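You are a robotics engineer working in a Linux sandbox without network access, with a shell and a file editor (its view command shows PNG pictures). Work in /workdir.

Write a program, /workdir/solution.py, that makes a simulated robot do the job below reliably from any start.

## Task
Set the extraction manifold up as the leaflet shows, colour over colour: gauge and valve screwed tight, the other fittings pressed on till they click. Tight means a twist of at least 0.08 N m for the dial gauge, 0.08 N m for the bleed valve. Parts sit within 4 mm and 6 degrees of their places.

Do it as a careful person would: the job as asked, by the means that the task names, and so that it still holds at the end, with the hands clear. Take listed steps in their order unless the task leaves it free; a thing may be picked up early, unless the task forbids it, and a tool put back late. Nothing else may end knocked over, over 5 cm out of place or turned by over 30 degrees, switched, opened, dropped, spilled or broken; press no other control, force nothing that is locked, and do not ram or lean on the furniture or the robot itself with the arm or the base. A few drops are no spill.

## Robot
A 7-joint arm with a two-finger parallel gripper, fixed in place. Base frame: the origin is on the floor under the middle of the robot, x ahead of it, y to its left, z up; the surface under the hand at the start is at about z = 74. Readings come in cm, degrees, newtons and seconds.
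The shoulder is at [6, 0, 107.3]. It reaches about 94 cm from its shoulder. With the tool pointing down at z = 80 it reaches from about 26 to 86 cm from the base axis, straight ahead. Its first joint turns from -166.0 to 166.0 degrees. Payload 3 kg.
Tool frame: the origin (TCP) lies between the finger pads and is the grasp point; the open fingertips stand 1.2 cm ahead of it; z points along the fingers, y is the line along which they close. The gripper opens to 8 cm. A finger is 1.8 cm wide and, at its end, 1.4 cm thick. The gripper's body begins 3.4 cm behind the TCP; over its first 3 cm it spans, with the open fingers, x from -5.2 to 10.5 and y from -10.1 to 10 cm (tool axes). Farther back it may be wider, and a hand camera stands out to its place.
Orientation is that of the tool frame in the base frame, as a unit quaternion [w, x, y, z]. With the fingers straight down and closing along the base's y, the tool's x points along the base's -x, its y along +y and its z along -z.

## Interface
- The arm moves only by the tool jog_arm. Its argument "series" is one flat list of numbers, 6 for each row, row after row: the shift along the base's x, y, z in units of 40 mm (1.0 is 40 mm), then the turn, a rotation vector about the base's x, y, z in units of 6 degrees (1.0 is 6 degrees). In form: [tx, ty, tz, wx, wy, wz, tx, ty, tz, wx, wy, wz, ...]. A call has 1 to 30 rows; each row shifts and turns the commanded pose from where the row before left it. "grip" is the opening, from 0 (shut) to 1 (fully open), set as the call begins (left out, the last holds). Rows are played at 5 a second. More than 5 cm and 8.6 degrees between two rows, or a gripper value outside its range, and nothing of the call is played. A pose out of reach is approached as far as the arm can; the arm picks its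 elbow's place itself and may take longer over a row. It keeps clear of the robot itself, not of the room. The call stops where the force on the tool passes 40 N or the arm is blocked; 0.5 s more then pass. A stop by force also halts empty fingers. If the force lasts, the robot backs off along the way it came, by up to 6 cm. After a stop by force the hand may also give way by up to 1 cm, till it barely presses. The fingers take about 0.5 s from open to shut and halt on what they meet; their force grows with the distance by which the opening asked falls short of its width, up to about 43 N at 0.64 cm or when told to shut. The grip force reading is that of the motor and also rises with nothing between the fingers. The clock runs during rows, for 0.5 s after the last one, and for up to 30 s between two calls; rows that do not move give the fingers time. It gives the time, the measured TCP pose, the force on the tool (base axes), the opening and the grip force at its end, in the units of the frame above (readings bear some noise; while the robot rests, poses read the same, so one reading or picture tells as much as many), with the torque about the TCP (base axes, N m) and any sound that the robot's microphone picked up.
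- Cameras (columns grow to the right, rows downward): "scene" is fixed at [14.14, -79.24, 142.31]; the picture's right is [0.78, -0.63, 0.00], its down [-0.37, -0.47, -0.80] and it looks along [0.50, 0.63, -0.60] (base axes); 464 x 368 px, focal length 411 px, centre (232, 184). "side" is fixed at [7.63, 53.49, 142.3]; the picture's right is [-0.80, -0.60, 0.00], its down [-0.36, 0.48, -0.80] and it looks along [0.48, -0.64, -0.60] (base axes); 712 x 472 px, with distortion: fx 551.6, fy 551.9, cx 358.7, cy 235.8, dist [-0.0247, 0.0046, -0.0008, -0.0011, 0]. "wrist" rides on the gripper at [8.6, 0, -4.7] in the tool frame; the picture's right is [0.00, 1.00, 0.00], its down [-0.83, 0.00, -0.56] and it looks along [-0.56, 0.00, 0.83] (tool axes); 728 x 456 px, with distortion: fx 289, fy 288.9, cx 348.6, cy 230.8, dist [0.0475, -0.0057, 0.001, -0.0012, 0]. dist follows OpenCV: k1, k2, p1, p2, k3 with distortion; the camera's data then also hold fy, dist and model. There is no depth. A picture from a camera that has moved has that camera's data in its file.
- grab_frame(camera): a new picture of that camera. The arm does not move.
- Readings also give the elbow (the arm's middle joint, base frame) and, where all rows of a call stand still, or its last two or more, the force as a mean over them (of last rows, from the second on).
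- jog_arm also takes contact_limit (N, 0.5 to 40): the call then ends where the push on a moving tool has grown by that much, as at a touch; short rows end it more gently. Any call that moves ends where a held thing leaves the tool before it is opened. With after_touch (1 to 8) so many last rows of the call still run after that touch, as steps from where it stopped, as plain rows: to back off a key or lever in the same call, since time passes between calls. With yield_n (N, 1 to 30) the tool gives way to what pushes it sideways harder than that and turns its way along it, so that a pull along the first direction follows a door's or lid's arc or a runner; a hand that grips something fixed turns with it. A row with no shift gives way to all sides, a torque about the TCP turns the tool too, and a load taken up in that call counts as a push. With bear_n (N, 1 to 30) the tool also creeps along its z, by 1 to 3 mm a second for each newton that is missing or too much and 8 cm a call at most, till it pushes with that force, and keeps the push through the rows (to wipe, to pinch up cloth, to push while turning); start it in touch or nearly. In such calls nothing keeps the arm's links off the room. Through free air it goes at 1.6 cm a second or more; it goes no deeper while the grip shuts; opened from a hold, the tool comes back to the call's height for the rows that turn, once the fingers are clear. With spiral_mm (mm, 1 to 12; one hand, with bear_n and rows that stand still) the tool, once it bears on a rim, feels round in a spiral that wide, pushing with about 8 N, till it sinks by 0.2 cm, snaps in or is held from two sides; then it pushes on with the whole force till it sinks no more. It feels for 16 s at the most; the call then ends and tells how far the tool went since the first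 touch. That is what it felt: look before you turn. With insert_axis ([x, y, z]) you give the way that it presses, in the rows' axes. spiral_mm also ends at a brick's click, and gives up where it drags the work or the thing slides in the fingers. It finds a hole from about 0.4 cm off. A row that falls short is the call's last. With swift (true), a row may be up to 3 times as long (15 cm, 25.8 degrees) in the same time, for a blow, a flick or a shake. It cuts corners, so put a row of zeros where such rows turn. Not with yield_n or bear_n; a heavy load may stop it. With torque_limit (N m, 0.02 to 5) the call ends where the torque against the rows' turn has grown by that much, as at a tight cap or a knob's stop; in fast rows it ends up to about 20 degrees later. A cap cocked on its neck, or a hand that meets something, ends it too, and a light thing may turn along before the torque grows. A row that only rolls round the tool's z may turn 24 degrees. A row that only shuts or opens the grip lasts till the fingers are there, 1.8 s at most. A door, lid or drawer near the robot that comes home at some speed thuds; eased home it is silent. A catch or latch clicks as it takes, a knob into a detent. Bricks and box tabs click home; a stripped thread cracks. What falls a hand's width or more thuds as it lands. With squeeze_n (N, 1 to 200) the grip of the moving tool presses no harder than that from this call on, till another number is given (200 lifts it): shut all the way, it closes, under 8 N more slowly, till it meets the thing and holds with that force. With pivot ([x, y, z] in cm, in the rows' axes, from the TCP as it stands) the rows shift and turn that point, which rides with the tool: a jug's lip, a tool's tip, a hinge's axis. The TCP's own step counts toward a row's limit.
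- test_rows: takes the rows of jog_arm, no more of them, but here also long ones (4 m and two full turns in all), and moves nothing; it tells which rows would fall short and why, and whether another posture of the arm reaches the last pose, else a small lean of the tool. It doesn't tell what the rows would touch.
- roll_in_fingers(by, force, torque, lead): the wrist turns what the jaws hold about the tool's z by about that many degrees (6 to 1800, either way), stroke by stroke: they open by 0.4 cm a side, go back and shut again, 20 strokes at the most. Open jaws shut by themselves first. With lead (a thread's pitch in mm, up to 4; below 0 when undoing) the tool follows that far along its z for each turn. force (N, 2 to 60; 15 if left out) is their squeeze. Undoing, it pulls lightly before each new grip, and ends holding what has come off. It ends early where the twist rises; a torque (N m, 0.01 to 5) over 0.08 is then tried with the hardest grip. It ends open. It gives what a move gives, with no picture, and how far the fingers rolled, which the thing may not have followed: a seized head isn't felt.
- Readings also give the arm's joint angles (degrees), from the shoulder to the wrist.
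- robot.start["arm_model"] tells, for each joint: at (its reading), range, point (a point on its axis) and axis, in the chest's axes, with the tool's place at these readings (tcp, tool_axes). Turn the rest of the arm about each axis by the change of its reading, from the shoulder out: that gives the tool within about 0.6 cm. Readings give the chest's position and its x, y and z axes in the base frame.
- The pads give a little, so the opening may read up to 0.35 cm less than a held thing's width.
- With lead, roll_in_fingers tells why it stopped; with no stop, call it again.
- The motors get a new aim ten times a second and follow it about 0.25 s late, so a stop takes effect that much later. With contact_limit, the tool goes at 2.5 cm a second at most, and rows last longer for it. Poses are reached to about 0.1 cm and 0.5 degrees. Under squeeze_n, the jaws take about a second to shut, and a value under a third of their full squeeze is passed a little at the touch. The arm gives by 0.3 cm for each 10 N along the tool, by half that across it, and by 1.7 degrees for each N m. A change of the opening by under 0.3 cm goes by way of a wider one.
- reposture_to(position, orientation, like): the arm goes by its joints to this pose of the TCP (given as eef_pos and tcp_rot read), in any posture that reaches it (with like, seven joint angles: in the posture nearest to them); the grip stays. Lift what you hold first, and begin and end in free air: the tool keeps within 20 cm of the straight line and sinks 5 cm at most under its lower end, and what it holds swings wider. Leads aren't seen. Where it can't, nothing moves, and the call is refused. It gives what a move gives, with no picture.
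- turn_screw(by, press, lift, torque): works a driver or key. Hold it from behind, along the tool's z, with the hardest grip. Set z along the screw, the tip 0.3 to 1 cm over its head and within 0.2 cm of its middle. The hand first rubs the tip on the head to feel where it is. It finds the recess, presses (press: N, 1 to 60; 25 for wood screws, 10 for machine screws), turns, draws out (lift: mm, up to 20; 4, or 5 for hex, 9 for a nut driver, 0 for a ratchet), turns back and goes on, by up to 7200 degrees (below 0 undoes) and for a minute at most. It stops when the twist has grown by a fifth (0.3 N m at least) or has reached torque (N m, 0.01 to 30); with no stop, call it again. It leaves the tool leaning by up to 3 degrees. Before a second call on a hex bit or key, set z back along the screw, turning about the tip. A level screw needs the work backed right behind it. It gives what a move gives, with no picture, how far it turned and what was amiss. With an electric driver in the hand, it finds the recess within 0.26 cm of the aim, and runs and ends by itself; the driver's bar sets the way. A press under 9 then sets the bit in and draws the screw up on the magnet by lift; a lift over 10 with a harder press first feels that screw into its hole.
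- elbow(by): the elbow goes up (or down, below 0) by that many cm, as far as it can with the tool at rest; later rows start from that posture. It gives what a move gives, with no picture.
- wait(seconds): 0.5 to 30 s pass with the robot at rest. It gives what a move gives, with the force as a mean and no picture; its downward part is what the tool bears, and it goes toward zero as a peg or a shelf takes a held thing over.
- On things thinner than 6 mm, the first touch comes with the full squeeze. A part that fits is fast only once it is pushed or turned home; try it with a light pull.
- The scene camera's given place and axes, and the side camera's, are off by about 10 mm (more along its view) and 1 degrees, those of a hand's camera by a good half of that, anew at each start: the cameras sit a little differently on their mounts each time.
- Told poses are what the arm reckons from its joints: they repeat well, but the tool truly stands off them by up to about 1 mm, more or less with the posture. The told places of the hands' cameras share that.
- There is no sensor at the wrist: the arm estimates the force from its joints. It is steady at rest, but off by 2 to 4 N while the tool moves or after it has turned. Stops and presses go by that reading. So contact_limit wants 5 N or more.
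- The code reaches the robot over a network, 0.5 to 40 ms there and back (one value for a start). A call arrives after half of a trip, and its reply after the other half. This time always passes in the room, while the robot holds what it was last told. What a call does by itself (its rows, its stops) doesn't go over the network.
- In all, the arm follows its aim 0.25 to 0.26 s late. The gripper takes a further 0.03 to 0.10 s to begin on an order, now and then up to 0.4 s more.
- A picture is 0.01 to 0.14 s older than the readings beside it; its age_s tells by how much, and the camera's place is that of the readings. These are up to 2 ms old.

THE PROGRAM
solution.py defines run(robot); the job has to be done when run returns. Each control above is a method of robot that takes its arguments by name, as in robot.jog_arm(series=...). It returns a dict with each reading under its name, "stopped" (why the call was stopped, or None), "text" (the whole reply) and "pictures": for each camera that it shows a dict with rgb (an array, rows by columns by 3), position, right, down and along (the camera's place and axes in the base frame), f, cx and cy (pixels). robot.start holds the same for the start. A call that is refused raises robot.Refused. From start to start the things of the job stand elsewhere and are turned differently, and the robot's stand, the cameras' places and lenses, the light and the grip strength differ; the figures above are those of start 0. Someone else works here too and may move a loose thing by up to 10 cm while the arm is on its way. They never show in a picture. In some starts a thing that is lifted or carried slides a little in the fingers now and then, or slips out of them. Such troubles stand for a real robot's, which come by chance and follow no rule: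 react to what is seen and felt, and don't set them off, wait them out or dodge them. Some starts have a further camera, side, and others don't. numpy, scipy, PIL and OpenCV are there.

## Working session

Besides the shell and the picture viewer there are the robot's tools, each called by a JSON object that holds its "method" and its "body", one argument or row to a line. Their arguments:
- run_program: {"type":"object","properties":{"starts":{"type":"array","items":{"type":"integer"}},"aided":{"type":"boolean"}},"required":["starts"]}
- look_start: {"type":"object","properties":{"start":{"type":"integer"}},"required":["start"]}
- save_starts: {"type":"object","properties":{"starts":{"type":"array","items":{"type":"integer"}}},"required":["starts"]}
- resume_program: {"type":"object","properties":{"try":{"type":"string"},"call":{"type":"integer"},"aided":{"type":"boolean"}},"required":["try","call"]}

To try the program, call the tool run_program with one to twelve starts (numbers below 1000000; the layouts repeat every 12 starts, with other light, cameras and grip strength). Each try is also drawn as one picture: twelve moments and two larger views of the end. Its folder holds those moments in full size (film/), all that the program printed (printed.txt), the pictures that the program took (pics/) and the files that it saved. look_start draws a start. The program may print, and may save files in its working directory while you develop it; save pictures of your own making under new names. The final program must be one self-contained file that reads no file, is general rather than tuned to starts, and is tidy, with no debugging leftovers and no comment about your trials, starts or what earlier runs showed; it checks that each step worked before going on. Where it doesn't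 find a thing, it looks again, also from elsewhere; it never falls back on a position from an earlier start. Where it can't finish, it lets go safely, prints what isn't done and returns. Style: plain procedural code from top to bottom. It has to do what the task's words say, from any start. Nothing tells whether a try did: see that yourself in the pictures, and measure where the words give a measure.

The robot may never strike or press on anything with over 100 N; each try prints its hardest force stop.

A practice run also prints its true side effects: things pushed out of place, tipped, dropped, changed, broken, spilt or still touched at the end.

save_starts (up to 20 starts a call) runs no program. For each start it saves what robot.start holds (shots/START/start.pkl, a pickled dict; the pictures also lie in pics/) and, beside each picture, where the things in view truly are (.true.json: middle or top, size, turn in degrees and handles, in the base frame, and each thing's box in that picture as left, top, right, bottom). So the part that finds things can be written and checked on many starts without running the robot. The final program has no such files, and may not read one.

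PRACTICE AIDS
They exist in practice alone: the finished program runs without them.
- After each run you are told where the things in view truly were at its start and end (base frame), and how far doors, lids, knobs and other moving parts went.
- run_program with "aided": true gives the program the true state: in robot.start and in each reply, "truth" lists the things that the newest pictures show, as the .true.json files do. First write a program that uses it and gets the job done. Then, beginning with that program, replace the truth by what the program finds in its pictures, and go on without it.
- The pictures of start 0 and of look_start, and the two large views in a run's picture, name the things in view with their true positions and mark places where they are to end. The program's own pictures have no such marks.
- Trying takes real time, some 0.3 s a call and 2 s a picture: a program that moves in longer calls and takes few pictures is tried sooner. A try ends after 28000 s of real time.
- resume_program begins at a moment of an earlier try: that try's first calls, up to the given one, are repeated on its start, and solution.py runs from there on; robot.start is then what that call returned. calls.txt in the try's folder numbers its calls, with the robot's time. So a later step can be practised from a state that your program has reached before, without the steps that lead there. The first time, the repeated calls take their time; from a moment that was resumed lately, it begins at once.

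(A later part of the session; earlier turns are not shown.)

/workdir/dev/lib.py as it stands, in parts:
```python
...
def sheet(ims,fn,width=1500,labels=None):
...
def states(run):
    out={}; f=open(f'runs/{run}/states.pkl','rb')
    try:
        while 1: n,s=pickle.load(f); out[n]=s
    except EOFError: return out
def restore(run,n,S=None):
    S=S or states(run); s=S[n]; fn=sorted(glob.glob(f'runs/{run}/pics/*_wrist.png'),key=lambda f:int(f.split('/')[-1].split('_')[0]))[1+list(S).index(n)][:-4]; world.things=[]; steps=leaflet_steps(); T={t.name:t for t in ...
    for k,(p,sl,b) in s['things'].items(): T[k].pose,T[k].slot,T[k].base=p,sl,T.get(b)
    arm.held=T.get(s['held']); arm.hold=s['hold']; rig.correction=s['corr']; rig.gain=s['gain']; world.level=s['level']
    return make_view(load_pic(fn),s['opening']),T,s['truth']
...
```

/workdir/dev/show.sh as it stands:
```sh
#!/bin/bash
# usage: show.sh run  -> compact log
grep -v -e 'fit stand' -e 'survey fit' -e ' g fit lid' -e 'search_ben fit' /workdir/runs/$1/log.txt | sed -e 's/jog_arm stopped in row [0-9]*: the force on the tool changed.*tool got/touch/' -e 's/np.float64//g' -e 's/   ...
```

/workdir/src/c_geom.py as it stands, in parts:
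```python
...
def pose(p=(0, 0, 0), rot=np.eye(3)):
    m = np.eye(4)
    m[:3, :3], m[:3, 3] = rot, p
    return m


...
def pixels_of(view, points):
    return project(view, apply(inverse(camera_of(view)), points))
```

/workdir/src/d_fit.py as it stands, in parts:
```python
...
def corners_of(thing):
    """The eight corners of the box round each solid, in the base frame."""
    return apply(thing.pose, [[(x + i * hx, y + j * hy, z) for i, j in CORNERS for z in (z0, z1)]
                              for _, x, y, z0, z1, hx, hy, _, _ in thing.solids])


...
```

```bash
cd /workdir && dev/show.sh 019_start2 170 | sed -n '/mount gasket/,$p' | head -64; echo; dev/show.sh 019_start3 170 | sed -n '/mount lid/,/mount gauge/p'
```

```text
[124|173] mount gasket
[124|173] grasp heading 58 lean 0 room 0.7 (0, 0.3)
[127|177] stays fit gasket 1.00 d [-0.01 0.01 -0.01 0.02 -0.05 -0.06] err [ 0.11 -0.06 0.04] yaw -0.2 tilt 0.0/0
[129|178] stays fit gasket 0.94 d [-0.04 -0.01 0.01 -0.01 0.01 0. ] err [ 0.07 -0.08 0.06] yaw -0.2 tilt 0.0/0
[134|184] pick fit gasket 0.76 d [-0.02 0.02 0.1 0.38 -0.1 -0.12] err [ 0.02 -0.07 0.05] yaw -0.2 tilt 0.3/0
[135|185] picked w 1.23
[138|190] stays fit rack 0.98 d [ 0.01 -0.07 -0.06 -0. 0. 0.05] err [-0. -0.08 -0.07] yaw 0.1 tilt 0.6/0
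[141|192] bring fit gasket 0.77 d [-0. 0. -0.01 0.09 -0.03 0.03] err [-0.01 -0.02 -0.01] yaw 0.4 tilt 0.1/0
[141|192] bring fit tank 0.00 d [0. 0. 0. 0. 0. 0.] err [0.09 0.04 0.06] yaw 0.1 tilt 0.0/0
[146|200] touch [] F [0.1, -0.3, -0.3] w 1.23 []
[150|206] TRUTH gasket [59.5, -11.0, 87.1] -74.0 -> [59.5, -11.0, 85.3] -74.0 0
[150|206] check_seat fit gasket 0.96 d [-0. -0.08 0.02 0.26 -0.46 -0.12] err [-0.01 -0.02 0.08] yaw -0.0 tilt 0.5/0
[150|206] mount lid
[150|206] grasp heading 114 lean 0 room 2.87 (0, 0.3)
[152|210] stays fit lid 0.85 d [ 0.01 -0.01 -0.01 0.01 -0.01 0.04] err [-0.02 0. -0.11] yaw 0.3 tilt 0.3/0
[154|211] stays fit lid 0.79 d [ 0.02 -0.01 0.02 0.01 0.01 -0.09] err [-0. -0. -0.09] yaw 0.2 tilt 0.2/0
[159|217] pick fit lid 0.62 d [-0.03 0.1 0.05 -0. -0.06 -0. ] err [ 0. -0.03 -0.06] yaw 0.1 tilt 0.1/0
[160|218] picked w 0.99
[163|223] stays fit gasket 0.96 d [ 0.06 -0.03 0.04 -0.05 0.09 -0.18] err [ 0.05 -0.04 0.12] yaw -0.2 tilt 0.4/0
[166|226] bring fit lid 0.17 d [ 0.01 0.02 -0.51 0.26 -0.43 0.09] err [0.09 0.02 0.31] yaw 0.1 tilt 0.4/2
[166|226] bring fit gasket 0.00 d [0. 0. 0. 0. 0. 0.] err [ 0.05 -0.04 0.12] yaw -0.2 tilt 0.4/0
[168|230] touch [] F [-0.7, -0.5, -2.2] w 0.97 []
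[168|230] sink 0.8 lateral [-0. 0.07]
[170|232] touch [] F [-2.0, 0.2, -2.7] w 0.99 []
[170|232] sink 2.06 lateral [-0.46 -0.03]
[172|235] touch [] F [-1.1, 3.5, 0.2] w 0.99 []
[172|235] sink 1.97 lateral [-0.04 0.05]
[174|238] touch [] F [0.1, 0.4, -2.6] w 0.99 []
[174|238] sink 2.04 lateral [ 0.1 -0.09]
[176|240] touch [] F [-1.0, -0.1, -0.7] w 0.99 []
[176|240] sink 2.04 lateral [-0.05 0.13]
[178|243] touch [] F [-1.4, 0.2, 0.0] w 0.99 []
[178|243] sink 2.06 lateral [ 0.05 -0.04]
[180|246] touch [] F [-1.4, 0.5, -1.9] w 0.99 []
[180|246] sink 1.86 lateral [ 0.06 -0.07]
[184|251] stays fit gasket 0.98 d [ 0.06 0.02 -0.02 -0.01 0.05 0.02] err [ 0.08 -0.12 0.1 ] yaw -0.2 tilt 0.4/0
[187|254] bring fit lid 0.66 d [ 0.61 0.03 -0.61 0.26 -6.4 -0.05] err [ 0.06 0.02 -0.04] yaw -0.1 tilt 6.4/6
[187|254] bring fit gasket 0.00 d [0. 0. 0. 0. 0. 0.] err [ 0.08 -0.12 0.1 ] yaw -0.2 tilt 0.4/0
[189|257] touch [] F [-0.2, -0.6, -3.6] w 0.97 []
[189|257] sink 1.03 lateral [-0.44 0.08]
[191|260] touch [] F [-0.5, 0.2, -1.9] w 0.99 []
[191|260] sink 1.31 lateral [-0.32 0.11]
[193|264] touch [] F [-0.5, 0.9, -3.1] w 0.99 []
[193|264] sink 1.28 lateral [0.02 0.04]
[195|266] touch [] F [-0.9, 1.3, -0.5] w 0.99 []
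[195|266] sink 1.33 lateral [ 0. -0.04]
[197|269] touch [] F [-0.8, 1.5, -0.7] w 0.99 []
[197|269] sink 1.2 lateral [-0.32 0.08]
[199|272] touch [] F [-0.5, -1.4, -1.3] w 0.99 []
[199|272] sink 1.34 lateral [0.06 0.02]
[201|276] touch [] F [-0.4, 0.4, -1.6] w 0.99 []
[201|276] sink 1.21 lateral [ 0. -0.08]
[205|281] stays fit gasket 0.96 d [-0.01 -0.03 0. -0.02 0.08 0.11] err [ 0.1 -0.05 0.1 ] yaw -0.1 tilt 0.3/0
[208|284] bring fit lid 0.62 d [ 0.6 -0.02 0.11 -0.2 -7.02 0.06] err [-0.03 -0.05 -0.02] yaw 0.1 tilt 7.1/7
[208|284] bring fit gasket 0.00 d [0. 0. 0. 0. 0. 0.] err [ 0.1 -0.05 0.1 ] yaw -0.1 tilt 0.3/0
[210|288] touch [] F [-1.1, 1.2, -2.1] w 0.97 []
[210|288] sink 0.98 lateral [-0.45 0.09]
[212|291] touch [] F [-1.5, 2.1, 0.2] w 0.99 []
[212|291] sink 1.32 lateral [-0.01 0.09]
[214|294] touch [] F [0.2, 0.9, -1.3] w 0.99 []
[214|294] sink 1.32 lateral [-0.03 -0.06]
[216|297] touch [] F [-0.6, -0.4, -1.6] w 0.99 []
[216|297] sink 1.31 lateral [ 0.07 -0.03]
[218|300] touch [] F [0.8, 0.7, -1.4] w 0.99 []

[152|212] mount lid
[152|212] grasp heading 95 lean 0 room 4.74 (0, 0.3)
[154|215] stays fit lid 0.93 d [ 0.01 0.01 0.05 0.03 0.01 -0.02] err [ 0.01 -0.06 0.04] yaw -0.2 tilt 0.3/0
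[156|217] stays fit lid 0.89 d [ 0.02 -0.03 -0.01 -0.03 0.02 -0. ] err [ 0.03 -0.09 0.03] yaw -0.2 tilt 0.3/0
[161|222] pick fit lid 0.67 d [ 0.03 0.03 0.09 -0.24 0.06 0.08] err [-0.01 -0.05 0.07] yaw -0.3 tilt 0.6/0
[162|224] picked w 0.96
[165|229] stays fit gasket 0.98 d [ 0.02 0.08 0. 0.03 0.03 -0.08] err [-0.11 0.03 0.13] yaw -0.1 tilt 0.1/0
[168|232] bring fit lid 0.69 d [ 0. -0. -0. -0.08 0. 0.03] err [-0.01 -0.12 0.1 ] yaw 0.1 tilt 0.3/1
[168|232] bring fit gasket 0.00 d [0. 0. 0. 0. 0. 0.] err [-0.11 0.03 0.13] yaw -0.1 tilt 0.1/0
[170|235] touch [] F [-3.6, -0.3, 0.7] w 1.0 []
[170|235] sink 1.92 lateral [ 0.01 -0.03]
[172|237] touch [] F [-1.5, 0.6, -1.4] w 1.0 []
[172|237] sink 2.08 lateral [0.05 0.06]
[174|240] touch [] F [0.4, -1.3, 0.0] w 0.96 []
[174|240] sink 2.32 lateral [-0.06 0.03]
[176|242] touch [] F [-1.5, -1.0, -0.2] w 1.0 []
[176|242] sink 2.09 lateral [ 0.04 -0.08]
[178|245] touch [] F [0.6, 0.2, -1.7] w 0.96 []
[178|245] sink 1.28 lateral [0.28 0.06]
[180|249] sink 0.06 lateral [-0.16 -0.05]
[184|255] TRUTH lid [59.9, -10.1, 90.0] -94.0 -> [59.7, -10.3, 86.3] -94.0 0
[184|255] check_seat fit lid 0.96 d [ 0.15 -0.05 0.02 -0.44 0.07 0.08] err [-0.06 -0.01 0. ] yaw 0.0 tilt 0.4/0
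[184|255] mount gauge
```

```bash
cd /workdir && for s in 1 4 5 6; do dev/show.sh 019_start$s 130 | sed -n '/mount lid/,/mount gauge/p' | sed -n '/pick fit/,$p' | grep -v -e 'mount gauge' -e picked -e TRUTH; echo; done; dev/show.sh 018_start0 130 | sed -n '1,30p' | head -5; cat runs/018_start0/printed.txt | cut -c1-200 | head -30
```

```text
[163|228] pick fit lid 0.72 d [-0.03 0.08 0.06 -0.23 0.19 0.12] err [0.03 0. 0.14] yaw 0.5 tilt 0.4/0
[168|236] stays fit gasket 0.80 d [ 0.08 0.04 -0.03 0.03 0.06 -0.02] err [0.05 0.03 0.18] yaw -0.6 tilt 0.6/0
[171|239] bring fit lid 0.72 d [ 0. -0. -0. -0.1 -0.01 0.04] err [0.01 0.02 0.07] yaw 0.6 tilt 0.1/0
[171|239] bring fit gasket 0.00 d [0. 0. 0. 0. 0. 0.] err [0.05 0.03 0.18] yaw -0.6 tilt 0.6/0
[173|243] sink 0.05 lateral [-0.02 -0.01]
[177|249] check_seat fit lid 0.97 d [-0.01 -0.03 0. -0.4 0.05 -0.19] err [-0.04 0.03 0.03] yaw 0.2 tilt 0.4/0

[161|225] pick fit lid 0.62 d [ 0.05 0.09 0.07 -0.17 -0.34 -0.22] err [0.04 0.02 0.01] yaw -0.2 tilt 0.2/0
[165|231] stays fit gasket 0.73 d [-0. 0.06 -0.05 -0.01 0.07 0.04] err [-0.03 0.1 0.04] yaw -0.4 tilt 0.1/0
[168|236] bring fit lid 0.73 d [ 0. -0.02 -0.02 -0.23 -0.04 0.07] err [ 0.02 -0.01 0.03] yaw -0.2 tilt 0.3/0
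[168|236] bring fit gasket 0.00 d [0. 0. 0. 0. 0. 0.] err [-0.03 0.1 0.04] yaw -0.4 tilt 0.1/0
[170|240] sink 0.1 lateral [ 0.04 -0.06]
[174|246] check_seat fit lid 0.95 d [ 0.01 -0.03 0.08 -0.28 0.17 0.04] err [-0.01 0.09 -0.04] yaw -0.3 tilt 0.3/0

[153|218] pick fit lid 0.71 d [ 0.06 0.11 -0.04 0.05 -0.12 0.22] err [-0.11 0.1 0.08] yaw 0.7 tilt 0.4/0
[158|226] stays fit gasket 0.82 d [ 0.08 0.01 0.04 -0.02 0.1 -0.11] err [-0.07 0.02 0.16] yaw -0.1 tilt 0.4/0
[161|228] bring fit lid 0.68 d [-0.08 -0.01 -0.3 -0.11 0.96 -0.06] err [-0.05 -0.02 0.09] yaw -0.0 tilt 1.0/1
[161|228] bring fit gasket 0.00 d [0. 0. 0. 0. 0. 0.] err [-0.07 0.02 0.16] yaw -0.1 tilt 0.4/0
[163|232] sink 0.03 lateral [0.01 0.04]
[167|239] check_seat fit lid 0.95 d [-0.01 -0.04 -0.05 -0.35 0.14 0.16] err [-0.06 0.01 -0.04] yaw 0.0 tilt 0.4/0

[157|213] pick fit lid 0.74 d [ 0.13 0.05 0.05 -0.1 -0.32 -0.06] err [-0.01 0.01 0.01] yaw 0.1 tilt 0.1/0
[162|220] stays fit gasket 0.77 d [ 0.2 0.01 0.07 -0.01 0.12 -0.07] err [0.14 0. 0.2 ] yaw -0.3 tilt 0.6/0
[165|223] bring fit lid 0.71 d [-0.01 -0.03 -0.03 -0.34 0.06 -0.04] err [-0.01 -0.02 -0.09] yaw -0.1 tilt 0.4/0
[165|223] bring fit gasket 0.00 d [0. 0. 0. 0. 0. 0.] err [0.14 0. 0.2 ] yaw -0.3 tilt 0.6/0
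[167|227] sink -0.05 lateral [-0. -0.03]
[171|233] check_seat fit lid 0.94 d [-0.12 0.04 -0.09 -0.24 0.15 0.27] err [-0.01 -0.02 -0.04] yaw 0.0 tilt 0.3/0

[201|262] TEXT time: 261.7 | eef_pos: [63.1, -9.25, 93.01] | tcp_rot: [0.002, -0.576, 0.818, -0.005] | contact_force: [-1.2, 1.2, 
[202|262] run fit lid 0.63 d [ 0.01 -0. 0. -0.08 -0.06 0.04] err [-0.02 -0.01 0.03] yaw 0.3 tilt 0.2/0
3.0 [ 0.01 -0.06  2.98 -0.03 -0.13 -0.02] F [-1.08 -1.45 -2.1 ] M [ 0.28 -0.12  0.04] ([61.8, -10.0, 89.2], -110.0, 0) [61.6, -10.0, 79.7]
2.4 [-0.01 -0.02  2.37 -0.03 -0.13 -0.02] F [-0.94 -1.82 -2.7 ] M [ 0.33 -0.13  0.  ] ([61.8, -10.0, 88.6], -110.0, 0) [61.6, -10.0, 79.7]
2.1 [ 0.   -0.02  2.11 -0.03 -0.13 -0.02] F [-1.56 -0.98 -2.1 ] M [ 0.21 -0.19 -0.02] ([61.8, -10.0, 88.4], -110.0, 0) [61.6, -10.0, 79.7]
1.9 [-0.02 -0.01  1.98 -0.12 -0.06  0.05] F [ 0.1  -1.77  0.3 ] M [ 0.09 -0.    0.1 ] ([61.8, -10.0, 88.2], -110.0, 0) [61.6, -10.0, 79.7]
1.7 [-0.01 -0.03  1.96 -0.12 -0.06 -0.02] F [-0.03 -3.2   4.1 ] M [ 0.06 -0.05  0.06] ([61.8, -10.0, 88.2], -110.0, 0) [61.6, -10.0, 79.7]
1.4 [ 0.01 -0.07  1.91  0.04 -0.03  0.14] F [-1.02 -1.32 -3.8 ] M [ 0.21 -0.13  0.1 ] ([61.7, -10.0, 87.4], -110.0, 0) [61.6, -10.0, 79.7]
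1.0 [ 0.03 -0.11  0.69 -0.24  0.17 -0.01] F [-1.61 -4.4  -2.4 ] M [ 0.   -0.3   0.01] ([61.8, -10.0, 86.9], -110.0, 0) [61.6, -10.0, 79.7]
0.5 [ 0.   -0.1   0.31 -0.24  0.17 -0.01] F [-0.32 -4.15 -1.7 ] M [-0.24 -0.31 -0.04] ([61.8, -10.0, 86.6], -110.0, 0) [61.6, -10.0, 79.7]
((1, 0), 0.15) [ 0.07 -0.08  0.37 -0.09  0.19 -0.01] F [-1.45 -3.38 -2.3 ] M [-0.19 -0.21 -0.03]
((1, 0), 0.3) [ 0.14 -0.09  0.38 -0.27  0.33 -0.01] F [-1.68 -4.21 -3.9 ] M [-0.22 -0.14 -0.04]
((1, 0), 0.45) [ 0.19 -0.08  0.44 -0.23  0.58 -0.01] F [-5.66 -2.87 -3.8 ] M [-0.24 -0.13 -0.05]
((-1, 0), 0.15) [ 0.06 -0.06  0.43 -0.07 -0.38 -0.02] F [-0.26 -5.51 -3.8 ] M [-0.16 -0.45 -0.08]
((-1, 0), 0.3) [ 0.01 -0.05  0.45 -0.07 -0.38 -0.02] F [ 2.89 -6.3  -3.3 ] M [-0.23 -0.51  0.11]
((-1, 0), 0.45) [ 0.03 -0.05  0.47 -0.11 -0.63 -0.02] F [ 7.7 -6.7 -2.6] M [-0.1  -0.73  0.05]
((0, 1), 0.15) [-0.01  0.04  0.46 -0.7  -0.08 -0.02] F [ 3.46 -7.9  -3.3 ] M [-0.22 -0.7   0.02]
((0, 1), 0.3) [ 0.01  0.16  0.49 -0.38 -0.02 -0.02] F [ 1.92 -8.66 -3.9 ] M [-0.37 -0.74  0.01]
((0, 1), 0.45) [-0.01  0.3   0.49 -0.56  0.11 -0.01] F [ 2.68 -9.87 -1.9 ] M [-0.29 -0.5   0.07]
((0, -1), 0.15) [-0.02  0.03  0.47  0.17  0.15 -0.01] F [ 1.84 -4.55 -3.7 ] M [-0.08 -0.46 -0.13]
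((0, -1), 0.3) [-0.03 -0.01  0.56  0.65  0.24 -0.01] F [ 2.15 -1.25 -3.4 ] M [ 0.11 -0.45 -0.16]
((0, -1), 0.45) [-0.01 -0.14  0.65  0.86 -0.05 -0.02] F [ 3.06  0.35 -2.5 ] M [ 0.23 -0.35 -0.16]
down [-0.03 -0.05  0.05 -0.11  0.35 -0.01] F [ 4.23 -7.09  2.7 ] M [-0.18 -0.02  0.04] ([61.8, -10.0, 86.3], -110.0, 0) [61.7, -10.0, 79.7]
```

```bash
cd /workdir && for r in 019_start5 019_start2 016_start0 019_start4; do echo == $r; dev/show.sh $r 130 | grep -e 'bring fit' -e 'sink' -e 'TEXT' -e ' ! '| grep -v -e 'fit tank' -e 'bring fit gasket 0.00' | sed -e 's/bring fit //' | head -48 | cut -c1-125 | awk 'NR<=44'; done 2>&1 | head -120
```

```text
== 019_start5
[39|61] rack 0.97 d [ 0. 0. -0.01 -0.03 0.04 -0.01] err [-0.08 -0.03 0. ] yaw 0.2 tilt 0.2/0
[41|68] sink -0.03 lateral [-0.01 -0.01]
[60|92] red tube 0.91 d [ 0.01 -0.09 -0.09 -1.05 -0.07 0.18] err [-0.11 0.02 0.03] yaw 1.4 tilt 1.0/0
[62|96] sink 0.45 lateral [-0.05 0.06]
[80|116] green tube 0.89 d [-0.01 -0.07 0.08 -0.95 0.05 -0.15] err [-0.11 -0.01 0.07] yaw 0.1 tilt 0.8/1
[82|120] sink 0.4 lateral [-0.11 0.03]
[100|140] blue tube 0.94 d [-0.01 -0.13 0.07 -0.92 0.02 -0.06] err [-0.14 -0. 0.01] yaw 0.4 tilt 0.8/0
[102|144] sink 0.42 lateral [0. 0.03]
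[111|159] ! pick yellow tube the yellow tube is not in its place on the stand
[113|161] ! pick yellow tube the yellow tube is not in its place on the stand
[115|164] ! pick yellow tube the yellow tube is not in its place on the stand
[115|164] ! mount yellow tube the yellow tube could not be put in its place
[135|193] gasket 1.00 d [ 0. 0. -0.01 0.05 -0.03 -0.01] err [-0.13 0.03 0.04] yaw -0.1 tilt 0.3/0
[161|228] lid 0.68 d [-0.08 -0.01 -0.3 -0.11 0.96 -0.06] err [-0.05 -0.02 0.09] yaw -0.0 tilt 1.0/1
[163|232] sink 0.03 lateral [0.01 0.04]
[182|258] gauge 1.00 d [-0. -0.01 0.01 -0.12 0.36 0.02] err [ 0.04 -0.09 -0.02] yaw 0.7 tilt 0.4/0
[184|261] sink 0.4 lateral [-0.02 -0. ]
[203|364] valve 0.79 d [-0.01 0.04 -0.02 0.28 0. 0.02] err [-0.05 0.17 -0.03] yaw -0.0 tilt 0.3/4
[205|368] sink 0.27 lateral [-0.03 0.09]
[212|458] ! pick nipple the nipple is not in its place on the tray
[214|461] ! pick nipple the nipple is not in its place on the tray
[216|464] ! pick nipple the nipple is not in its place on the tray
[216|464] ! mount nipple the nipple could not be put in its place
[231|484] left stopper 0.87 d [-0.15 -0. 0.03 -0.01 1.45 0. ] err [-0.06 -0.08 -0.01] yaw -0.1 tilt 1.5/0
[233|488] sink 0.02 lateral [-0. -0.01]
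[252|510] right stopper 1.00 d [ 0. 0.07 0.06 1.59 -0.01 0.01] err [-0.08 -0.05 0.07] yaw 0.7 tilt 1.5/0
[254|514] sink 0.05 lateral [-0.02 -0.04]
[273|533] red stopcock 0.88 d [-0. -0.02 0.07 -0.27 0.01 -0.01] err [-0.11 -0.22 0.06] yaw 0.5 tilt 0.3/0
[275|537] sink 0.01 lateral [-0.05 0. ]
[294|557] yellow stopcock 0.43 d [-0.01 -0.08 0.05 -0.52 -0.02 -0.89] err [-0.09 -0.28 -0.01] yaw 0.4 tilt 0.6/0
[296|560] sink 0.02 lateral [-0.02 0.07]
[303|568] ! pick green stopcock the arm was stopped in row 6: the force on the tool passed its limit at 40 N (the readings ar
[306|571] ! pick green stopcock the arm was stopped in row 6: the force on the tool passed its limit at 40 N (the readings ar
[309|575] ! pick green stopcock the arm was stopped in row 6: the force on the tool passed its limit at 40 N (the readings ar
[309|575] ! mount green stopcock the green stopcock could not be put in its place
[324|590] blue stopcock 0.72 d [-0. -0.03 0.02 -0.31 -0.01 0.05] 
[326|594] sink 0.09 lateral [-0.02 -0. ]
[345|616] red cartridge 0.96 d [-0.01 -0.01 0.02 0.42 -0.29 -0.1 ] 
[347|619] sink 0.34 lateral [-0.01 -0.06]
[367|642] yellow cartridge 0.97 d [ 0.06 -0.01 -0.02 -0.34 -0.65 -0.38] 
[369|645] sink 0.39 lateral [ 0.06 -0. ]
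[389|669] green cartridge 1.00 d [-0.04 -0.07 0.12 1.81 0.44 0.05] 
[391|672] sink -0.51 lateral [0.04 0.01]
[396|676] green cartridge 0.96 d [-0.03 -0.07 0.1 1.46 0.36 0.05] 
== 019_start2
[38|61] rack 0.92 d [-0.01 -0. -0. -0.02 0.08 -0.04] err [ 0.07 -0.08 -0.04] yaw 0.3 tilt 0.2/0
[40|68] sink 0.01 lateral [0.04 0.03]
[59|94] red tube 0.85 d [ 0.01 -0. 0.09 -0.35 -0.03 -0.01] err [-0.02 0. -0.02] yaw 0.6 tilt 0.3/0
[61|98] sink 0.41 lateral [ 0. -0.]
[79|118] green tube 0.74 d [ 0.03 0.04 0.11 0.19 -0.16 0.01] err [-0.01 -0.01 -0. ] yaw 0.6 tilt 0.4/1
[81|122] sink 0.46 lateral [-0.03 -0.03]
[99|142] blue tube 0.85 d [ 0.01 0.01 0.03 -0.18 -0.02 -0. ] err [-0.03 -0.09 0.01] yaw 0.2 tilt 0.1/0
[101|146] sink 0.48 lateral [-0.01 0.06]
[119|166] yellow tube 0.71 d [ 0. -0.04 0.01 -1.34 0.03 -0.07] err [ 0.04 0.04 -0.07] yaw 0.1 tilt 1.3/1
[121|170] sink 0.44 lateral [-0.03 -0.04]
[141|192] gasket 0.77 d [-0. 0. -0.01 0.09 -0.03 0.03] err [-0.01 -0.02 -0.01] yaw 0.4 tilt 0.1/0
[166|226] lid 0.17 d [ 0.01 0.02 -0.51 0.26 -0.43 0.09] err [0.09 0.02 0.31] yaw 0.1 tilt 0.4/2
[168|230] sink 0.8 lateral [-0. 0.07]
[170|232] sink 2.06 lateral [-0.46 -0.03]
[172|235] sink 1.97 lateral [-0.04 0.05]
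[174|238] sink 2.04 lateral [ 0.1 -0.09]
[176|240] sink 2.04 lateral [-0.05 0.13]
[178|243] sink 2.06 lateral [ 0.05 -0.04]
[180|246] sink 1.86 lateral [ 0.06 -0.07]
[187|254] lid 0.66 d [ 0.61 0.03 -0.61 0.26 -6.4 -0.05] err [ 0.06 0.02 -0.04] yaw -0.1 tilt 6.4/6
[189|257] sink 1.03 lateral [-0.44 0.08]
[191|260] sink 1.31 lateral [-0.32 0.11]
[193|264] sink 1.28 lateral [0.02 0.04]
[195|266] sink 1.33 lateral [ 0. -0.04]
[197|269] sink 1.2 lateral [-0.32 0.08]
[199|272] sink 1.34 lateral [0.06 0.02]
[201|276] sink 1.21 lateral [ 0. -0.08]
[208|284] lid 0.62 d [ 0.6 -0.02 0.11 -0.2 -7.02 0.06] err [-0.03 -0.05 -0.02] yaw 0.1 tilt 7.1/7
[210|288] sink 0.98 lateral [-0.45 0.09]
[212|291] sink 1.32 lateral [-0.01 0.09]
[214|294] sink 1.32 lateral [-0.03 -0.06]
[216|297] sink 1.31 lateral [ 0.07 -0.03]
[218|300] sink 1.32 lateral [-0.04 0.09]
[220|303] sink 1.32 lateral [ 0. -0.04]
[222|306] sink 1.2 lateral [0.05 0.04]
[222|306] ! mount lid the lid could not be put in its place
== 016_start0
[38|59] rack 0.92 d [-0. 0. -0.01 -0.06 0.07 -0.01] err [-0.05 0.01 0.14] yaw 0.5 tilt 0.0/0
[40|65] sink -0.01 lateral [-0.05 0. ]
[59|90] red tube 0.83 d [-0.01 -0.13 0.06 -1.52 0.02 -0.06] err [-0.05 0.11 0.03] yaw 0.6 tilt 1.5/0
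[61|93] sink 0.48 lateral [0. 0.04]
[79|114] green tube 0.66 d [ 0.01 0.08 0.06 0.52 -0.15 -0.11] err [-0.03 0.11 0.13] yaw 0.4 tilt 0.8/0
[81|116] sink 3.82 lateral [0.08 0.04]
[83|118] sink 3.85 lateral [-0.07 -0.01]
[85|120] sink 4.36 lateral [ 0.06 -0.05]
[87|122] sink 4.08 lateral [-0.05 0.03]
[89|124] sink 4.36 lateral [ 0.01 -0.01]
[91|126] sink 4.31 lateral [ 0.05 -0.01]
[94|131] sink 4.37 lateral [-0.01 -0.04]
[99|134] green tube 0.85 d [-0.11 -0.26 0.02 -2.81 1.06 -0.11] err [0.04 0.13 0.1 ] yaw 1.6 tilt 2.7/4
[101|136] sink 3.83 lateral [0.01 0.09]
[103|138] sink 4.32 lateral [-0.05 -0.09]
[105|140] sink 3.8 lateral [0.04 0.07]
[107|142] sink 4.28 lateral [ 0.02 -0.07]
[109|144] sink 4.32 lateral [-0.04 0.07]
[111|146] sink 4.34 lateral [-0.02 -0.02]
[114|152] sink 0.56 lateral [ 0.03 -0.03]
[132|173] blue tube 0.95 d [-0.02 -0.19 -0.01 -1.08 0.05 -0.13] err [-0.07 -0.01 0.09] yaw 16.9 tilt 1.3/0
[134|177] sink 0.46 lateral [-0.03 0.02]
[152|198] yellow tube 0.90 d [-0. -0.14 -0. -0.93 -0.01 0.02] err [-0.05 -0.06 0.1 ] yaw -13.5 tilt 0.9/0
[154|202] sink 0.46 lateral [-0.03 -0.04]
[174|225] gasket 0.68 d [ 0.01 0. -0.02 0.13 -0.07 -0.09] err [-0. 0.03 0.03] yaw 0.4 tilt 0.2/0
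[200|261] lid 0.63 d [ 0.01 -0. -0. -0.08 -0.05 0.03] err [0.01 0. 0.04] yaw 0.3 tilt 0.2/0
[202|263] sink 2.02 lateral [ 0.02 -0.01]
[204|266] sink 2.02 lateral [-0. 0.02]
[206|268] sink 2.07 lateral [0.02 0.03]
[208|270] sink 2.27 lateral [0.03 0.01]
[210|272] sink 1.92 lateral [-0.01 -0.04]
[212|275] sink 2.3 lateral [ 0.02 -0.02]
[214|277] sink 2.4 lateral [-0.08 -0.05]
[221|285] lid 0.63 d [ 0.02 -0. 0.01 -0. -0.22 0.01] err [-0.02 0.01 0.05] yaw -0.4 tilt 0.5/0
[223|287] sink 1.98 lateral [-0.01 -0.09]
[225|290] sink 2.09 lateral [0.01 0.05]
[227|292] sink 2.08 lateral [0.07 0.04]
```

```bash
cd /workdir && cat > dev/t20.py <<'E'
import sys; sys.path.insert(0,'dev')
from lib import *
def crop(view,thing,k=5,pad=22):
    px=pixels_of(view,corners_of(thing).reshape(-1,3)); x0,y0=np.maximum(px.min(0)-pad,0).astype(int); x1,y1=(px.max(0)+pad).astype(int)
    im=np.clip(view.image[y0:y1,x0:x1,::-1]*1.3,0,255).astype(np.uint8)
    return np.ascontiguousarray(cv2.resize(im,None,fx=k,fy=k,interpolation=cv2.INTER_CUBIC)[::-1,::-1])
if __name__=='__main__':
    ims=[];lab=[]
    for run,n,name in (('019_start1',222,'nipple'),('019_start1',228,'nipple'),('019_start1',230,'nipple'),('019_start1',251,'nipple'),('019_start1',272,'nipple'),('019_start1',293,'nipple'),('019_start5',111,'yellow tube'),('019_start3',216,'valve'),('019_start3',220,'valve'),('019_start5',203,'valve')):
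        S=states(run); n=min(S,key=lambda k:abs(k-n)); S2=S
        v,T,tr=restore(run,n,S); t=T[name]
        if name=='nipple': t.pose=T['tray'].pose@t.slot
        ims.append(crop(v,t,3)); lab.append(f'{run[-1]} {n}')
    sheet(ims,'o.png',1500,lab)
E
python3 dev/t20.py; dev/show.sh 019_start3 150 | sed -n '/mount valve/,/mount nipple/p'
```

```text
[205|367] mount valve
[205|367] grasp heading 23 lean 0 room 0.48 ((1.2722218725854067e-14), 0.3)
[207|371] still_ther fit tray 0.95 d [-0.11 0. -0.1 -0.05 -0.01 0.14] 
[207|371] still_ther fit valve 1.00 d [-0.01 -0. 0. -0.02 0.22 -0. ] err [-0.12 -0.02 0.05] yaw -0.2 tilt 0.3/0
[209|373] still_ther fit tray 0.76 d [ 0.05 -0.01 0.02 -0.09 0.04 -0.02] 
[209|373] still_ther fit valve 0.92 d [ 0.01 -0.06 0. -0.63 -0.19 0. ] err [-0.06 -0.07 0.07] yaw -0.2 tilt 0.8/0
[214|379] pick fit valve 0.49 d [-0.04 0.35 0.01 4.15 0.06 0.02] err [-0.02 0.05 0.02] yaw -0.1 tilt 4.0/0
[215|380] picked w 2.28
[218|383] stays fit lid 0.91 d [-0.06 -0.11 0.01 -0.03 0.07 0.01] err [-0.01 -0.11 0.03] yaw -0.1 tilt 0.5/0
[220|384] bring fit valve 0.79 d [-0.01 0.09 -0.06 -0.3 0.08 0.21] err [-0.08 0.2 -0.08] yaw -0.1 tilt 0.4/4
[220|384] stays fit lid 0.83 d [ 0.02 -0.01 0.04 -0.07 0.01 0.04] err [ 0.01 -0.11 0.07] yaw -0.0 tilt 0.6/0
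[222|388] touch [] F [-0.7, 0.3, -2.4] w 2.28 []
[222|388] sink 0.34 lateral [0.01 0.12]
[223|409] roll_in_fingers the grip shut on nothing ['heard: thud'] F [0.8, 0.9, 0.1] w 0.0 ['fingers rolled: 140.0']
[224|411] roll_in_fingers the jaws are shut, and hold nothing [] F [0.8, 0.9, 0.1] w 0.0 ['fingers rolled: 0.0']
[225|413] roll_in_fingers the jaws are shut, and hold nothing [] F [1.0, 0.8, 0.2] w 0.0 ['fingers rolled: 0.0']
[225|413] mount nipple
```

View /workdir/o.png

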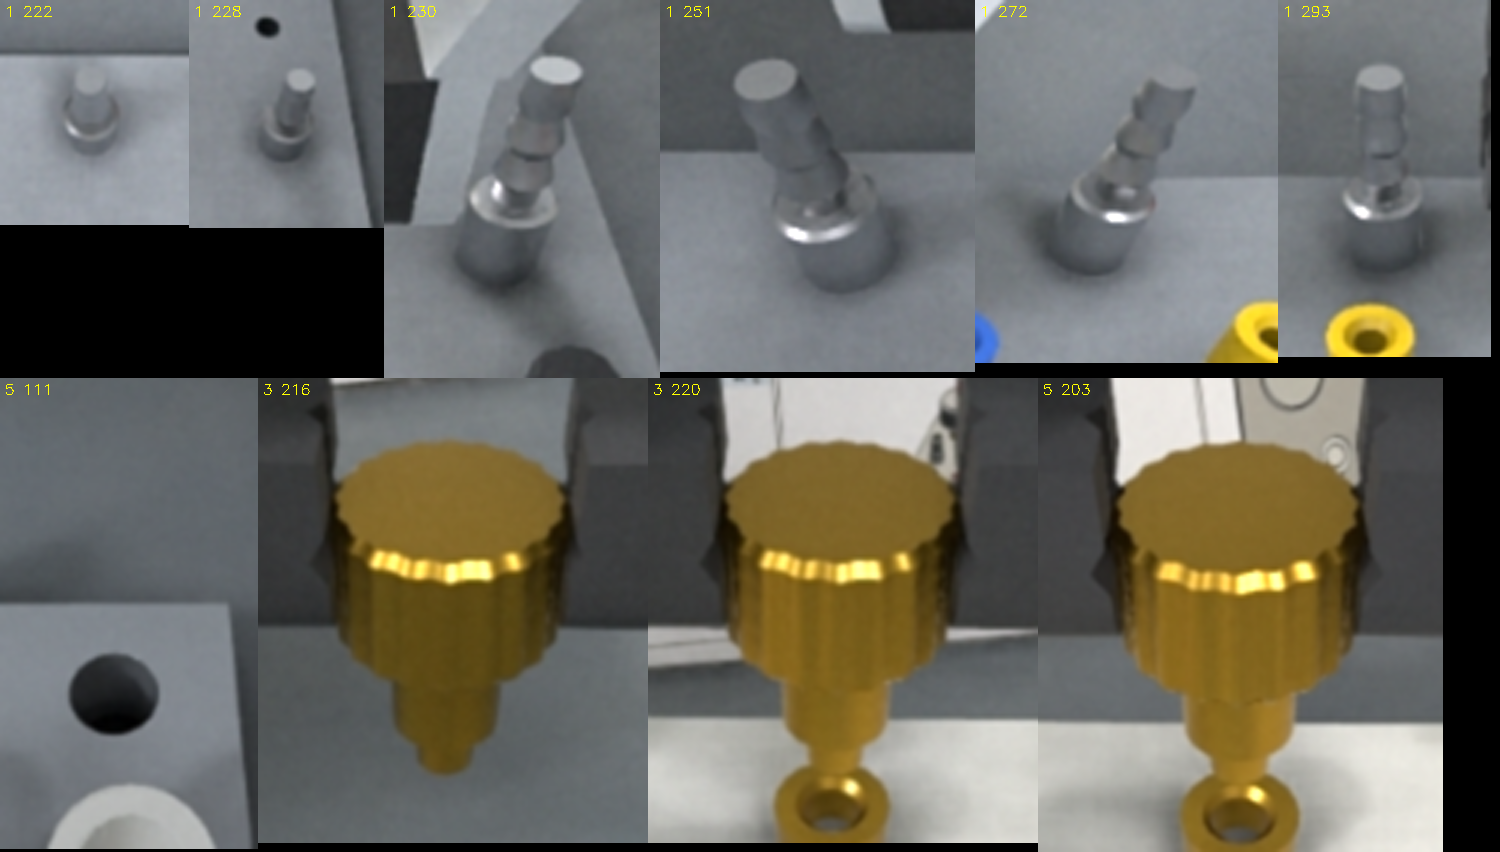

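```bash
cd /workdir && cat > dev/t21.py <<'E'
import sys; sys.path.insert(0,'dev')
from lib import *
run='019_start5'; S=states(run); ims=[];lab=[]
for n in (49,89,111):
    n=min(S,key=lambda k:abs(k-n)); v,T,tr=restore(run,n,S)
    ims.append(np.ascontiguousarray(np.clip(v.image[::-1,::-1,::-1]*1.2,0,255).astype(np.uint8)[:,100:600])); lab.append(n)
    print(n,{k:(T[k].slot[:2,3]) for k in T if 'tube' in k}); print({k:t[0]['centre'] for k,t in tr.items() if 'tube' in k})
sheet(ims,'o.png',1500,lab)
E
python3 dev/t21.py; grep -n -e 'tube' runs/019_start5/log.txt | grep -e TRUTH -e 'fit yellow' | cut -c1-170
```

```text
49 {'red tube': array([-2.2,  2.4]), 'green tube': array([2.2, 2.4]), 'blue tube': array([-6.6,  2.4]), 'yellow tube': array([6.6, 2.4])}
{'red tube': [86.0, 13.3, 78.9], 'yellow tube': [84.0, 21.8, 78.9], 'green tube': [87.0, 9.0, 78.9], 'blue tube': [85.0, 17.6, 78.9]}
89 {'red tube': array([-2.2,  2.4]), 'green tube': array([2.2, 2.4]), 'blue tube': array([-6.6,  2.4]), 'yellow tube': array([6.6, 2.4])}
{'red tube': [57.9, -6.3, 79.7], 'yellow tube': [84.0, 21.8, 78.9], 'green tube': [55.8, -12.3, 79.7], 'blue tube': [85.0, 17.6, 78.9]}
111 {'red tube': array([-2.2,  2.4]), 'green tube': array([2.2, 2.4]), 'blue tube': array([-6.6,  2.4]), 'yellow tube': array([6.6, 2.4])}
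{'red tube': [58.0, -6.2, 79.7], 'yellow tube': [84.0, 21.8, 78.9], 'green tube': [55.8, -12.3, 79.7], 'blue tube': [54.8, -15.2, 79.7]}
52:[65|98]    TRUTH red tube [57.8, -6.3, 85.0] -110.0 -> [57.9, -6.4, 79.7] -110.0 0
66:[85|122]    TRUTH green tube [55.7, -12.4, 85.1] -109.0 -> [55.8, -12.3, 79.7] -109.0 0
80:[105|147]    TRUTH blue tube [54.6, -15.4, 85.2] -109.0 -> [54.8, -15.2, 79.7] -110.0 0
85:[107|150]    still_ther fit yellow tube 0.00 d [ 0.  0.  0.  0.  0. -0.] err [17.35  0.04  0.03] yaw 0.8 tilt 0.1/0
93:[111|159]    still_ther fit yellow tube 0.00 d [0. 0. 0. 0. 0. 0.] err [13.3  -0.06  0.11] yaw 0.4 tilt 0.3/0
98:[113|161]    still_ther fit yellow tube 0.00 d [0. 0. 0. 0. 0. 0.] err [13.29 -0.12  0.17] yaw 0.5 tilt 0.6/0
103:[115|164]    still_ther fit yellow tube 0.00 d [0. 0. 0. 0. 0. 0.] err [13.28 -0.12  0.17] yaw 0.6 tilt 0.7/0
```

View /workdir/o.png

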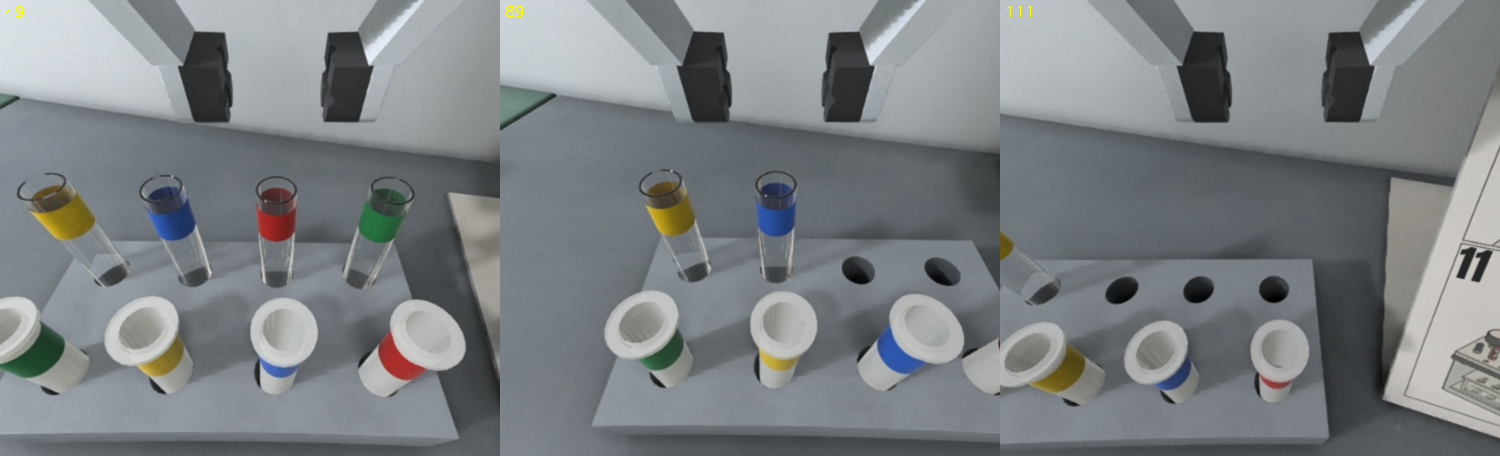

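```bash
cd /workdir && dev/show.sh 019_start4 135 | sed -n '/mount green stopcock/,$p' | grep -v -e 'fit tray' -e 'stays fit' -e picked | head -52; python3 - <<'E'
import sys; sys.path.insert(0,'dev')
from lib import *
S=states('019_start4'); last={}
for n,s in S.items():
    for k,t in s['truth'].items():
        if 'stopcock' in k and n>280:
            v=(t[0]['yaw'],t[0]['tilt'])
            if last.get(k)!=v: print(n,k,t[0]['centre'],v,s['held'])
            last[k]=v
E
```

```text
[309|587] mount green stopcock
[309|587] grasp heading 16 lean 0 room -1.13 (0, (0.1329274531904312))
[311|589] still_ther fit green stopcock 1.00 d [ 0.01 0.04 -0. 0.32 0.02 0.1 ] err [-0.02 -0.11 0.02] yaw 0.6 tilt 0.2/0
[313|591] still_ther fit green stopcock 1.00 d [-0.01 0.01 -0.01 0.01 -0.08 0.56] err [-0.01 -0.11 0.04] yaw 1.2 tilt 0.2/0
[318|597] pick fit green stopcock 0.86 d [-0. 0.06 -0.08 0.25 0.02 -1.32] err [ 0.03 -0.12 -0.02] yaw 0.2 tilt 0.3/0
[324|602] bring fit green stopcock 0.80 d [-0. -0.02 -0.06 -0.44 0.04 -1.01] err [ 0.04 -0.18 0.04] yaw -0.2 tilt 0.5/0
[326|605] touch ['heard: snap'] F [-0.7, -0.1, 0.4] w 1.14 []
[326|605] sink 0.12 lateral [0. 0.01]
[330|609] TRUTH green stopcock [55.0, -11.6, 90.9] -71.0 -> [55.0, -11.7, 89.1] -71.0 0
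[330|609] check_seat fit green stopcock 0.66 d [-0.01 0.01 0.03 -0.29 -0.05 0.01] err [-0.04 -0.16 0.02] yaw 0.4 tilt 0.3/0
[330|609] mount blue stopcock
[330|609] grasp heading 24 lean 0 room 1.09 (0, (0.020144260991209695))
[332|611] still_ther fit blue stopcock 0.94 d [-0. 0.03 -0. 0.21 -0.05 0.3 ] 
[334|613] still_ther fit blue stopcock 1.00 d [-0.01 0.03 -0.01 -0.05 0.06 0.18] 
[339|618] pick fit blue stopcock 0.47 d [-0. -0.08 0. -0.21 0.02 -0.77] 
[345|624] bring fit blue stopcock 0.64 d [-0. -0.09 -0.02 -1. 0.04 -0.78] 
[347|627] touch ['heard: snap'] F [0.7, -0.4, 1.2] w 1.14 []
[347|627] sink 0.09 lateral [-0.03 0.03]
[349|629] jog_arm None ['heard: pop'] F [0.0, -0.1, 0.3] w 1.83 []
[351|631] check_seat fit blue stopcock 0.71 d [ 0.1 -0.01 0.02 0.08 1.83 1.81] 
[351|631] mount red cartridge
[351|631] grasp heading 46 lean 0 room 0.69 ((50.0), 0.3)
[353|635] still_ther fit red cartridge 0.91 d [-0.05 0.03 0. 0.2 0.52 0. ] 
[355|637] still_ther fit red cartridge 0.97 d [-0.08 -0.03 0.03 -0.16 1.18 -0.01] 
[360|643] pick fit red cartridge 0.99 d [-0.11 0.09 -0.01 0.37 0.73 0.03] 
[366|649] bring fit red cartridge 0.52 d [-0.09 0.09 -0.01 0.45 0.53 0.01] 
[368|652] jog_arm None ['heard: snap'] F [-3.5, 0.5, 11.9] w 1.41 []
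[368|652] sink 0.18 lateral [ 0.11 -0.07]
[372|656] check_seat fit red cartridge 0.64 d [ 0.01 0.02 0.22 0.03 0.49 -0. ] 
[372|656] mount yellow cartridge
[372|656] grasp heading 40 lean 0 room 0.7 ((50.0), 0.3)
[374|660] still_ther fit yellow cartridge 1.00 d [ 0.15 -0.01 -0. -0.27 1.06 0. ] 
[376|662] still_ther fit yellow cartridge 0.97 d [-0.1 0.03 0.01 0.22 0.88 -0. ] 
[381|668] pick fit yellow cartridge 0.99 d [-0.15 0.13 -0. 0.67 1.01 0.03] 
[387|676] bring fit yellow cartridge 0.88 d [-0.13 0.13 0.01 0.75 0.91 0.02] 
[389|679] touch ['heard: snap'] F [0.0, -0.1, 1.6] w 1.41 []
[389|679] sink 0.22 lateral [ 0.09 -0.02]
[393|683] check_seat fit yellow cartridge 0.83 d [ 0. 0. 0.24 -0.04 0.6 0. ] 
[393|683] mount green cartridge
[393|683] grasp heading -3 lean 0 room 1.24 ((90.00000000000001), 0.3)
[395|688] still_ther fit green cartridge 1.00 d [-0.02 0.01 -0. 0.32 -0.11 0. ] 
[397|690] still_ther fit green cartridge 0.98 d [ 0.02 -0.02 0.02 -0.17 0.02 0. ] 
[402|696] pick fit green cartridge 0.98 d [ 0.04 -0.09 0.04 -0.71 -0.32 -0.03] 
[408|704] bring fit green cartridge 0.89 d [ 0.02 -0.1 0.07 -0.41 -0.1 0.01] 
[410|707] touch ['heard: snap, snap'] F [0.6, -2.0, 1.9] w 1.43 []
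[410|707] sink 0.13 lateral [0. 0.04]
[414|711] check_seat fit green cartridge 0.90 d [-0. -0. 0.21 0.12 0.13 -0. ] 
[414|711] mount blue cartridge
[414|711] grasp heading 3 lean 0 room 1.89 ((90.00000000000001), 0.3)
[416|716] still_ther fit blue cartridge 1.00 d [ 0.16 0.01 -0. -0.05 1.36 -0. ] 
[418|718] still_ther fit blue cartridge 0.97 d [-0.1 0.03 0.03 -0.33 1.07 -0.01] 
[423|724] pick fit blue cartridge 0.95 d [-0.05 -0.11 0.04 -1.13 0.52 0.05] 
282 red stopcock [52.8, -5.9, 91.0] (-72.0, 0) red stopcock
282 yellow stopcock [46.5, -40.4, 77.2] (-104.0, 0) red stopcock
282 green stopcock [49.5, -27.6, 77.2] (-104.0, 0) red stopcock
297 yellow stopcock [46.5, -40.4, 80.2] (-105.0, 0) yellow stopcock
301 yellow stopcock [53.9, -8.9, 95.4] (-72.0, 1) yellow stopcock
303 yellow stopcock [53.9, -8.9, 91.0] (-73.0, 1) yellow stopcock
309 yellow stopcock [53.9, -8.7, 89.1] (-73.0, 0) None
322 green stopcock [55.1, -11.9, 95.4] (-72.0, 0) green stopcock
324 green stopcock [55.0, -11.6, 90.9] (-71.0, 0) green stopcock
351 green stopcock [55.0, -11.8, 89.2] (-77.0, 0) None
414 yellow stopcock [54.0, -8.8, 89.1] (-72.0, 0) None
435 yellow stopcock [54.0, -8.8, 89.1] (-73.0, 0) None
```

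```bash
cd /workdir && cp -r src src_v1 && grep -e 'fit stand' runs/019_start5/log.txt | head -8 | cut -c1-100; python3 - <<'E'
import json,numpy as np,glob
for s in range(12):
    T={}
    for f in glob.glob(f'shots/{s}/pics/*.true.json'):
        for t in json.load(open(f))['things']: T[t['name']]=t
    tk=T['manifold tank']; a=np.radians(tk['yaw']); R=np.array([[np.cos(a),np.sin(a)],[-np.sin(a),np.cos(a)]])
    v=T['bleed valve']
    print(s,'tank',tk['centre'][:2],tk['yaw'],'tray yaw',v['yaw'],[ (k[0],(R@(np.subtract(t['centre'][:2],tk['centre'][:2]))).round(1).tolist(),t['yaw']) for k,t in T.items() if 'stopcock' in k or 'gauge' in k])
E
```

```text
[16|22]    survey fit stand 0.55 d [-0.05 -0.16  0.06 -0.    0.07 -1.17] 
[16|22]    survey fit stand 0.53 d [ 0.09 -0.24  0.01  0.    0.05  0.16] 
[47|78]    still_ther fit stand 0.18 d [ 0.07 -0.14  0.01  0.07  0.01 -0.46] 
[49|80]    still_ther fit stand 0.21 d [ 0.14 -0.1   0.01  0.03 -0.01  0.48] 
[67|102]    still_ther fit stand 0.42 d [ 0.32 -0.2   0.12 -0.1   0.13 -0.43] 
[69|104]    still_ther fit stand 0.25 d [ 0.25 -0.19  0.04 -0.01  0.08 -0.58] 
[87|126]    still_ther fit stand 0.43 d [ 0.4  -0.2   0.03 -0.11  0.01 -0.51] 
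[89|128]    still_ther fit stand 0.41 d [ 0.36 -0.15  0.01 -0.12  0.11 -0.52] 
0 tank [61.6, -10.0] -110.0 tray yaw -113.0 [('d', [24.3, 2.2], -113.0), ('r', [27.5, -3.8], -113.0), ('y', [36.2, -4.3], -113.0), ('g', [23.0, -3.6], -113.0)]
1 tank [54.4, -11.4] -95.0 tray yaw -101.0 [('d', [18.3, 5.2], -101.0), ('r', [21.2, -1.0], -101.0), ('y', [29.9, -1.9], -101.0), ('g', [16.8, -0.5], -101.0)]
2 tank [59.5, -10.9] -74.0 tray yaw -71.0 [('d', [14.3, -14.8], -71.0), ('r', [18.0, -20.4], -71.0), ('y', [26.7, -20.0], -71.0), ('g', [13.5, -20.6], -71.0)]
3 tank [59.6, -10.2] -94.0 tray yaw -102.0 [('d', [18.4, -5.7], -102.0), ('r', [21.0, -12.0], -102.0), ('y', [29.7, -13.3], -102.0), ('g', [16.6, -11.4], -102.0)]
4 tank [56.8, -9.4] -70.0 tray yaw -103.0 [('d', [18.6, -8.8], -103.0), ('r', [18.3, -15.5], -103.0), ('y', [25.7, -20.4], -103.0), ('g', [14.6, -13.1], -103.0)]
5 tank [58.1, -11.5] -109.0 tray yaw -111.0 [('d', [18.6, 6.6], -111.0), ('r', [21.8, 0.7], -111.0), ('y', [30.5, 0.4], -111.0), ('g', [17.4, 0.9], -111.0)]
6 tank [56.7, -11.1] -62.0 tray yaw -89.0 [('d', [20.3, -7.7], -89.0), ('r', [20.6, -14.5], -89.0), ('y', [28.5, -18.4], -89.0), ('g', [16.7, -12.4], -89.0)]
7 tank [55.8, -10.0] -110.0 tray yaw -88.0 [('d', [20.9, 6.2], -88.0), ('r', [26.3, 2.1], -88.0), ('y', [34.5, 5.3], -88.0), ('g', [22.2, 0.4], -88.0)]
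8 tank [61.6, -9.9] -63.0 tray yaw -81.0 [('d', [9.9, -18.7], -81.0), ('r', [11.2, -25.4], -81.0), ('y', [19.6, -28.1], -81.0), ('g', [7.1, -23.9], -81.0)]
9 tank [55.7, -9.8] -94.0 tray yaw -108.0 [('d', [18.1, -0.8], -108.0), ('r', [20.0, -7.3], -108.0), ('y', [28.4, -9.5], -108.0), ('g', [15.7, -6.3], -108.0)]
10 tank [61.6, -9.6] -100.0 tray yaw -67.0 [('d', [9.4, -16.7], -67.0), ('r', [15.4, -19.7], -67.0), ('y', [22.9, -15.1], -67.0), ('g', [11.7, -22.1], -67.0)]
11 tank [62.4, -9.2] -111.0 tray yaw -97.0 [('d', [19.9, -7.8], -97.0), ('r', [24.7, -12.6], -97.0), ('y', [33.2, -10.5], -97.0), ('g', [20.4, -13.7], -97.0)]
```

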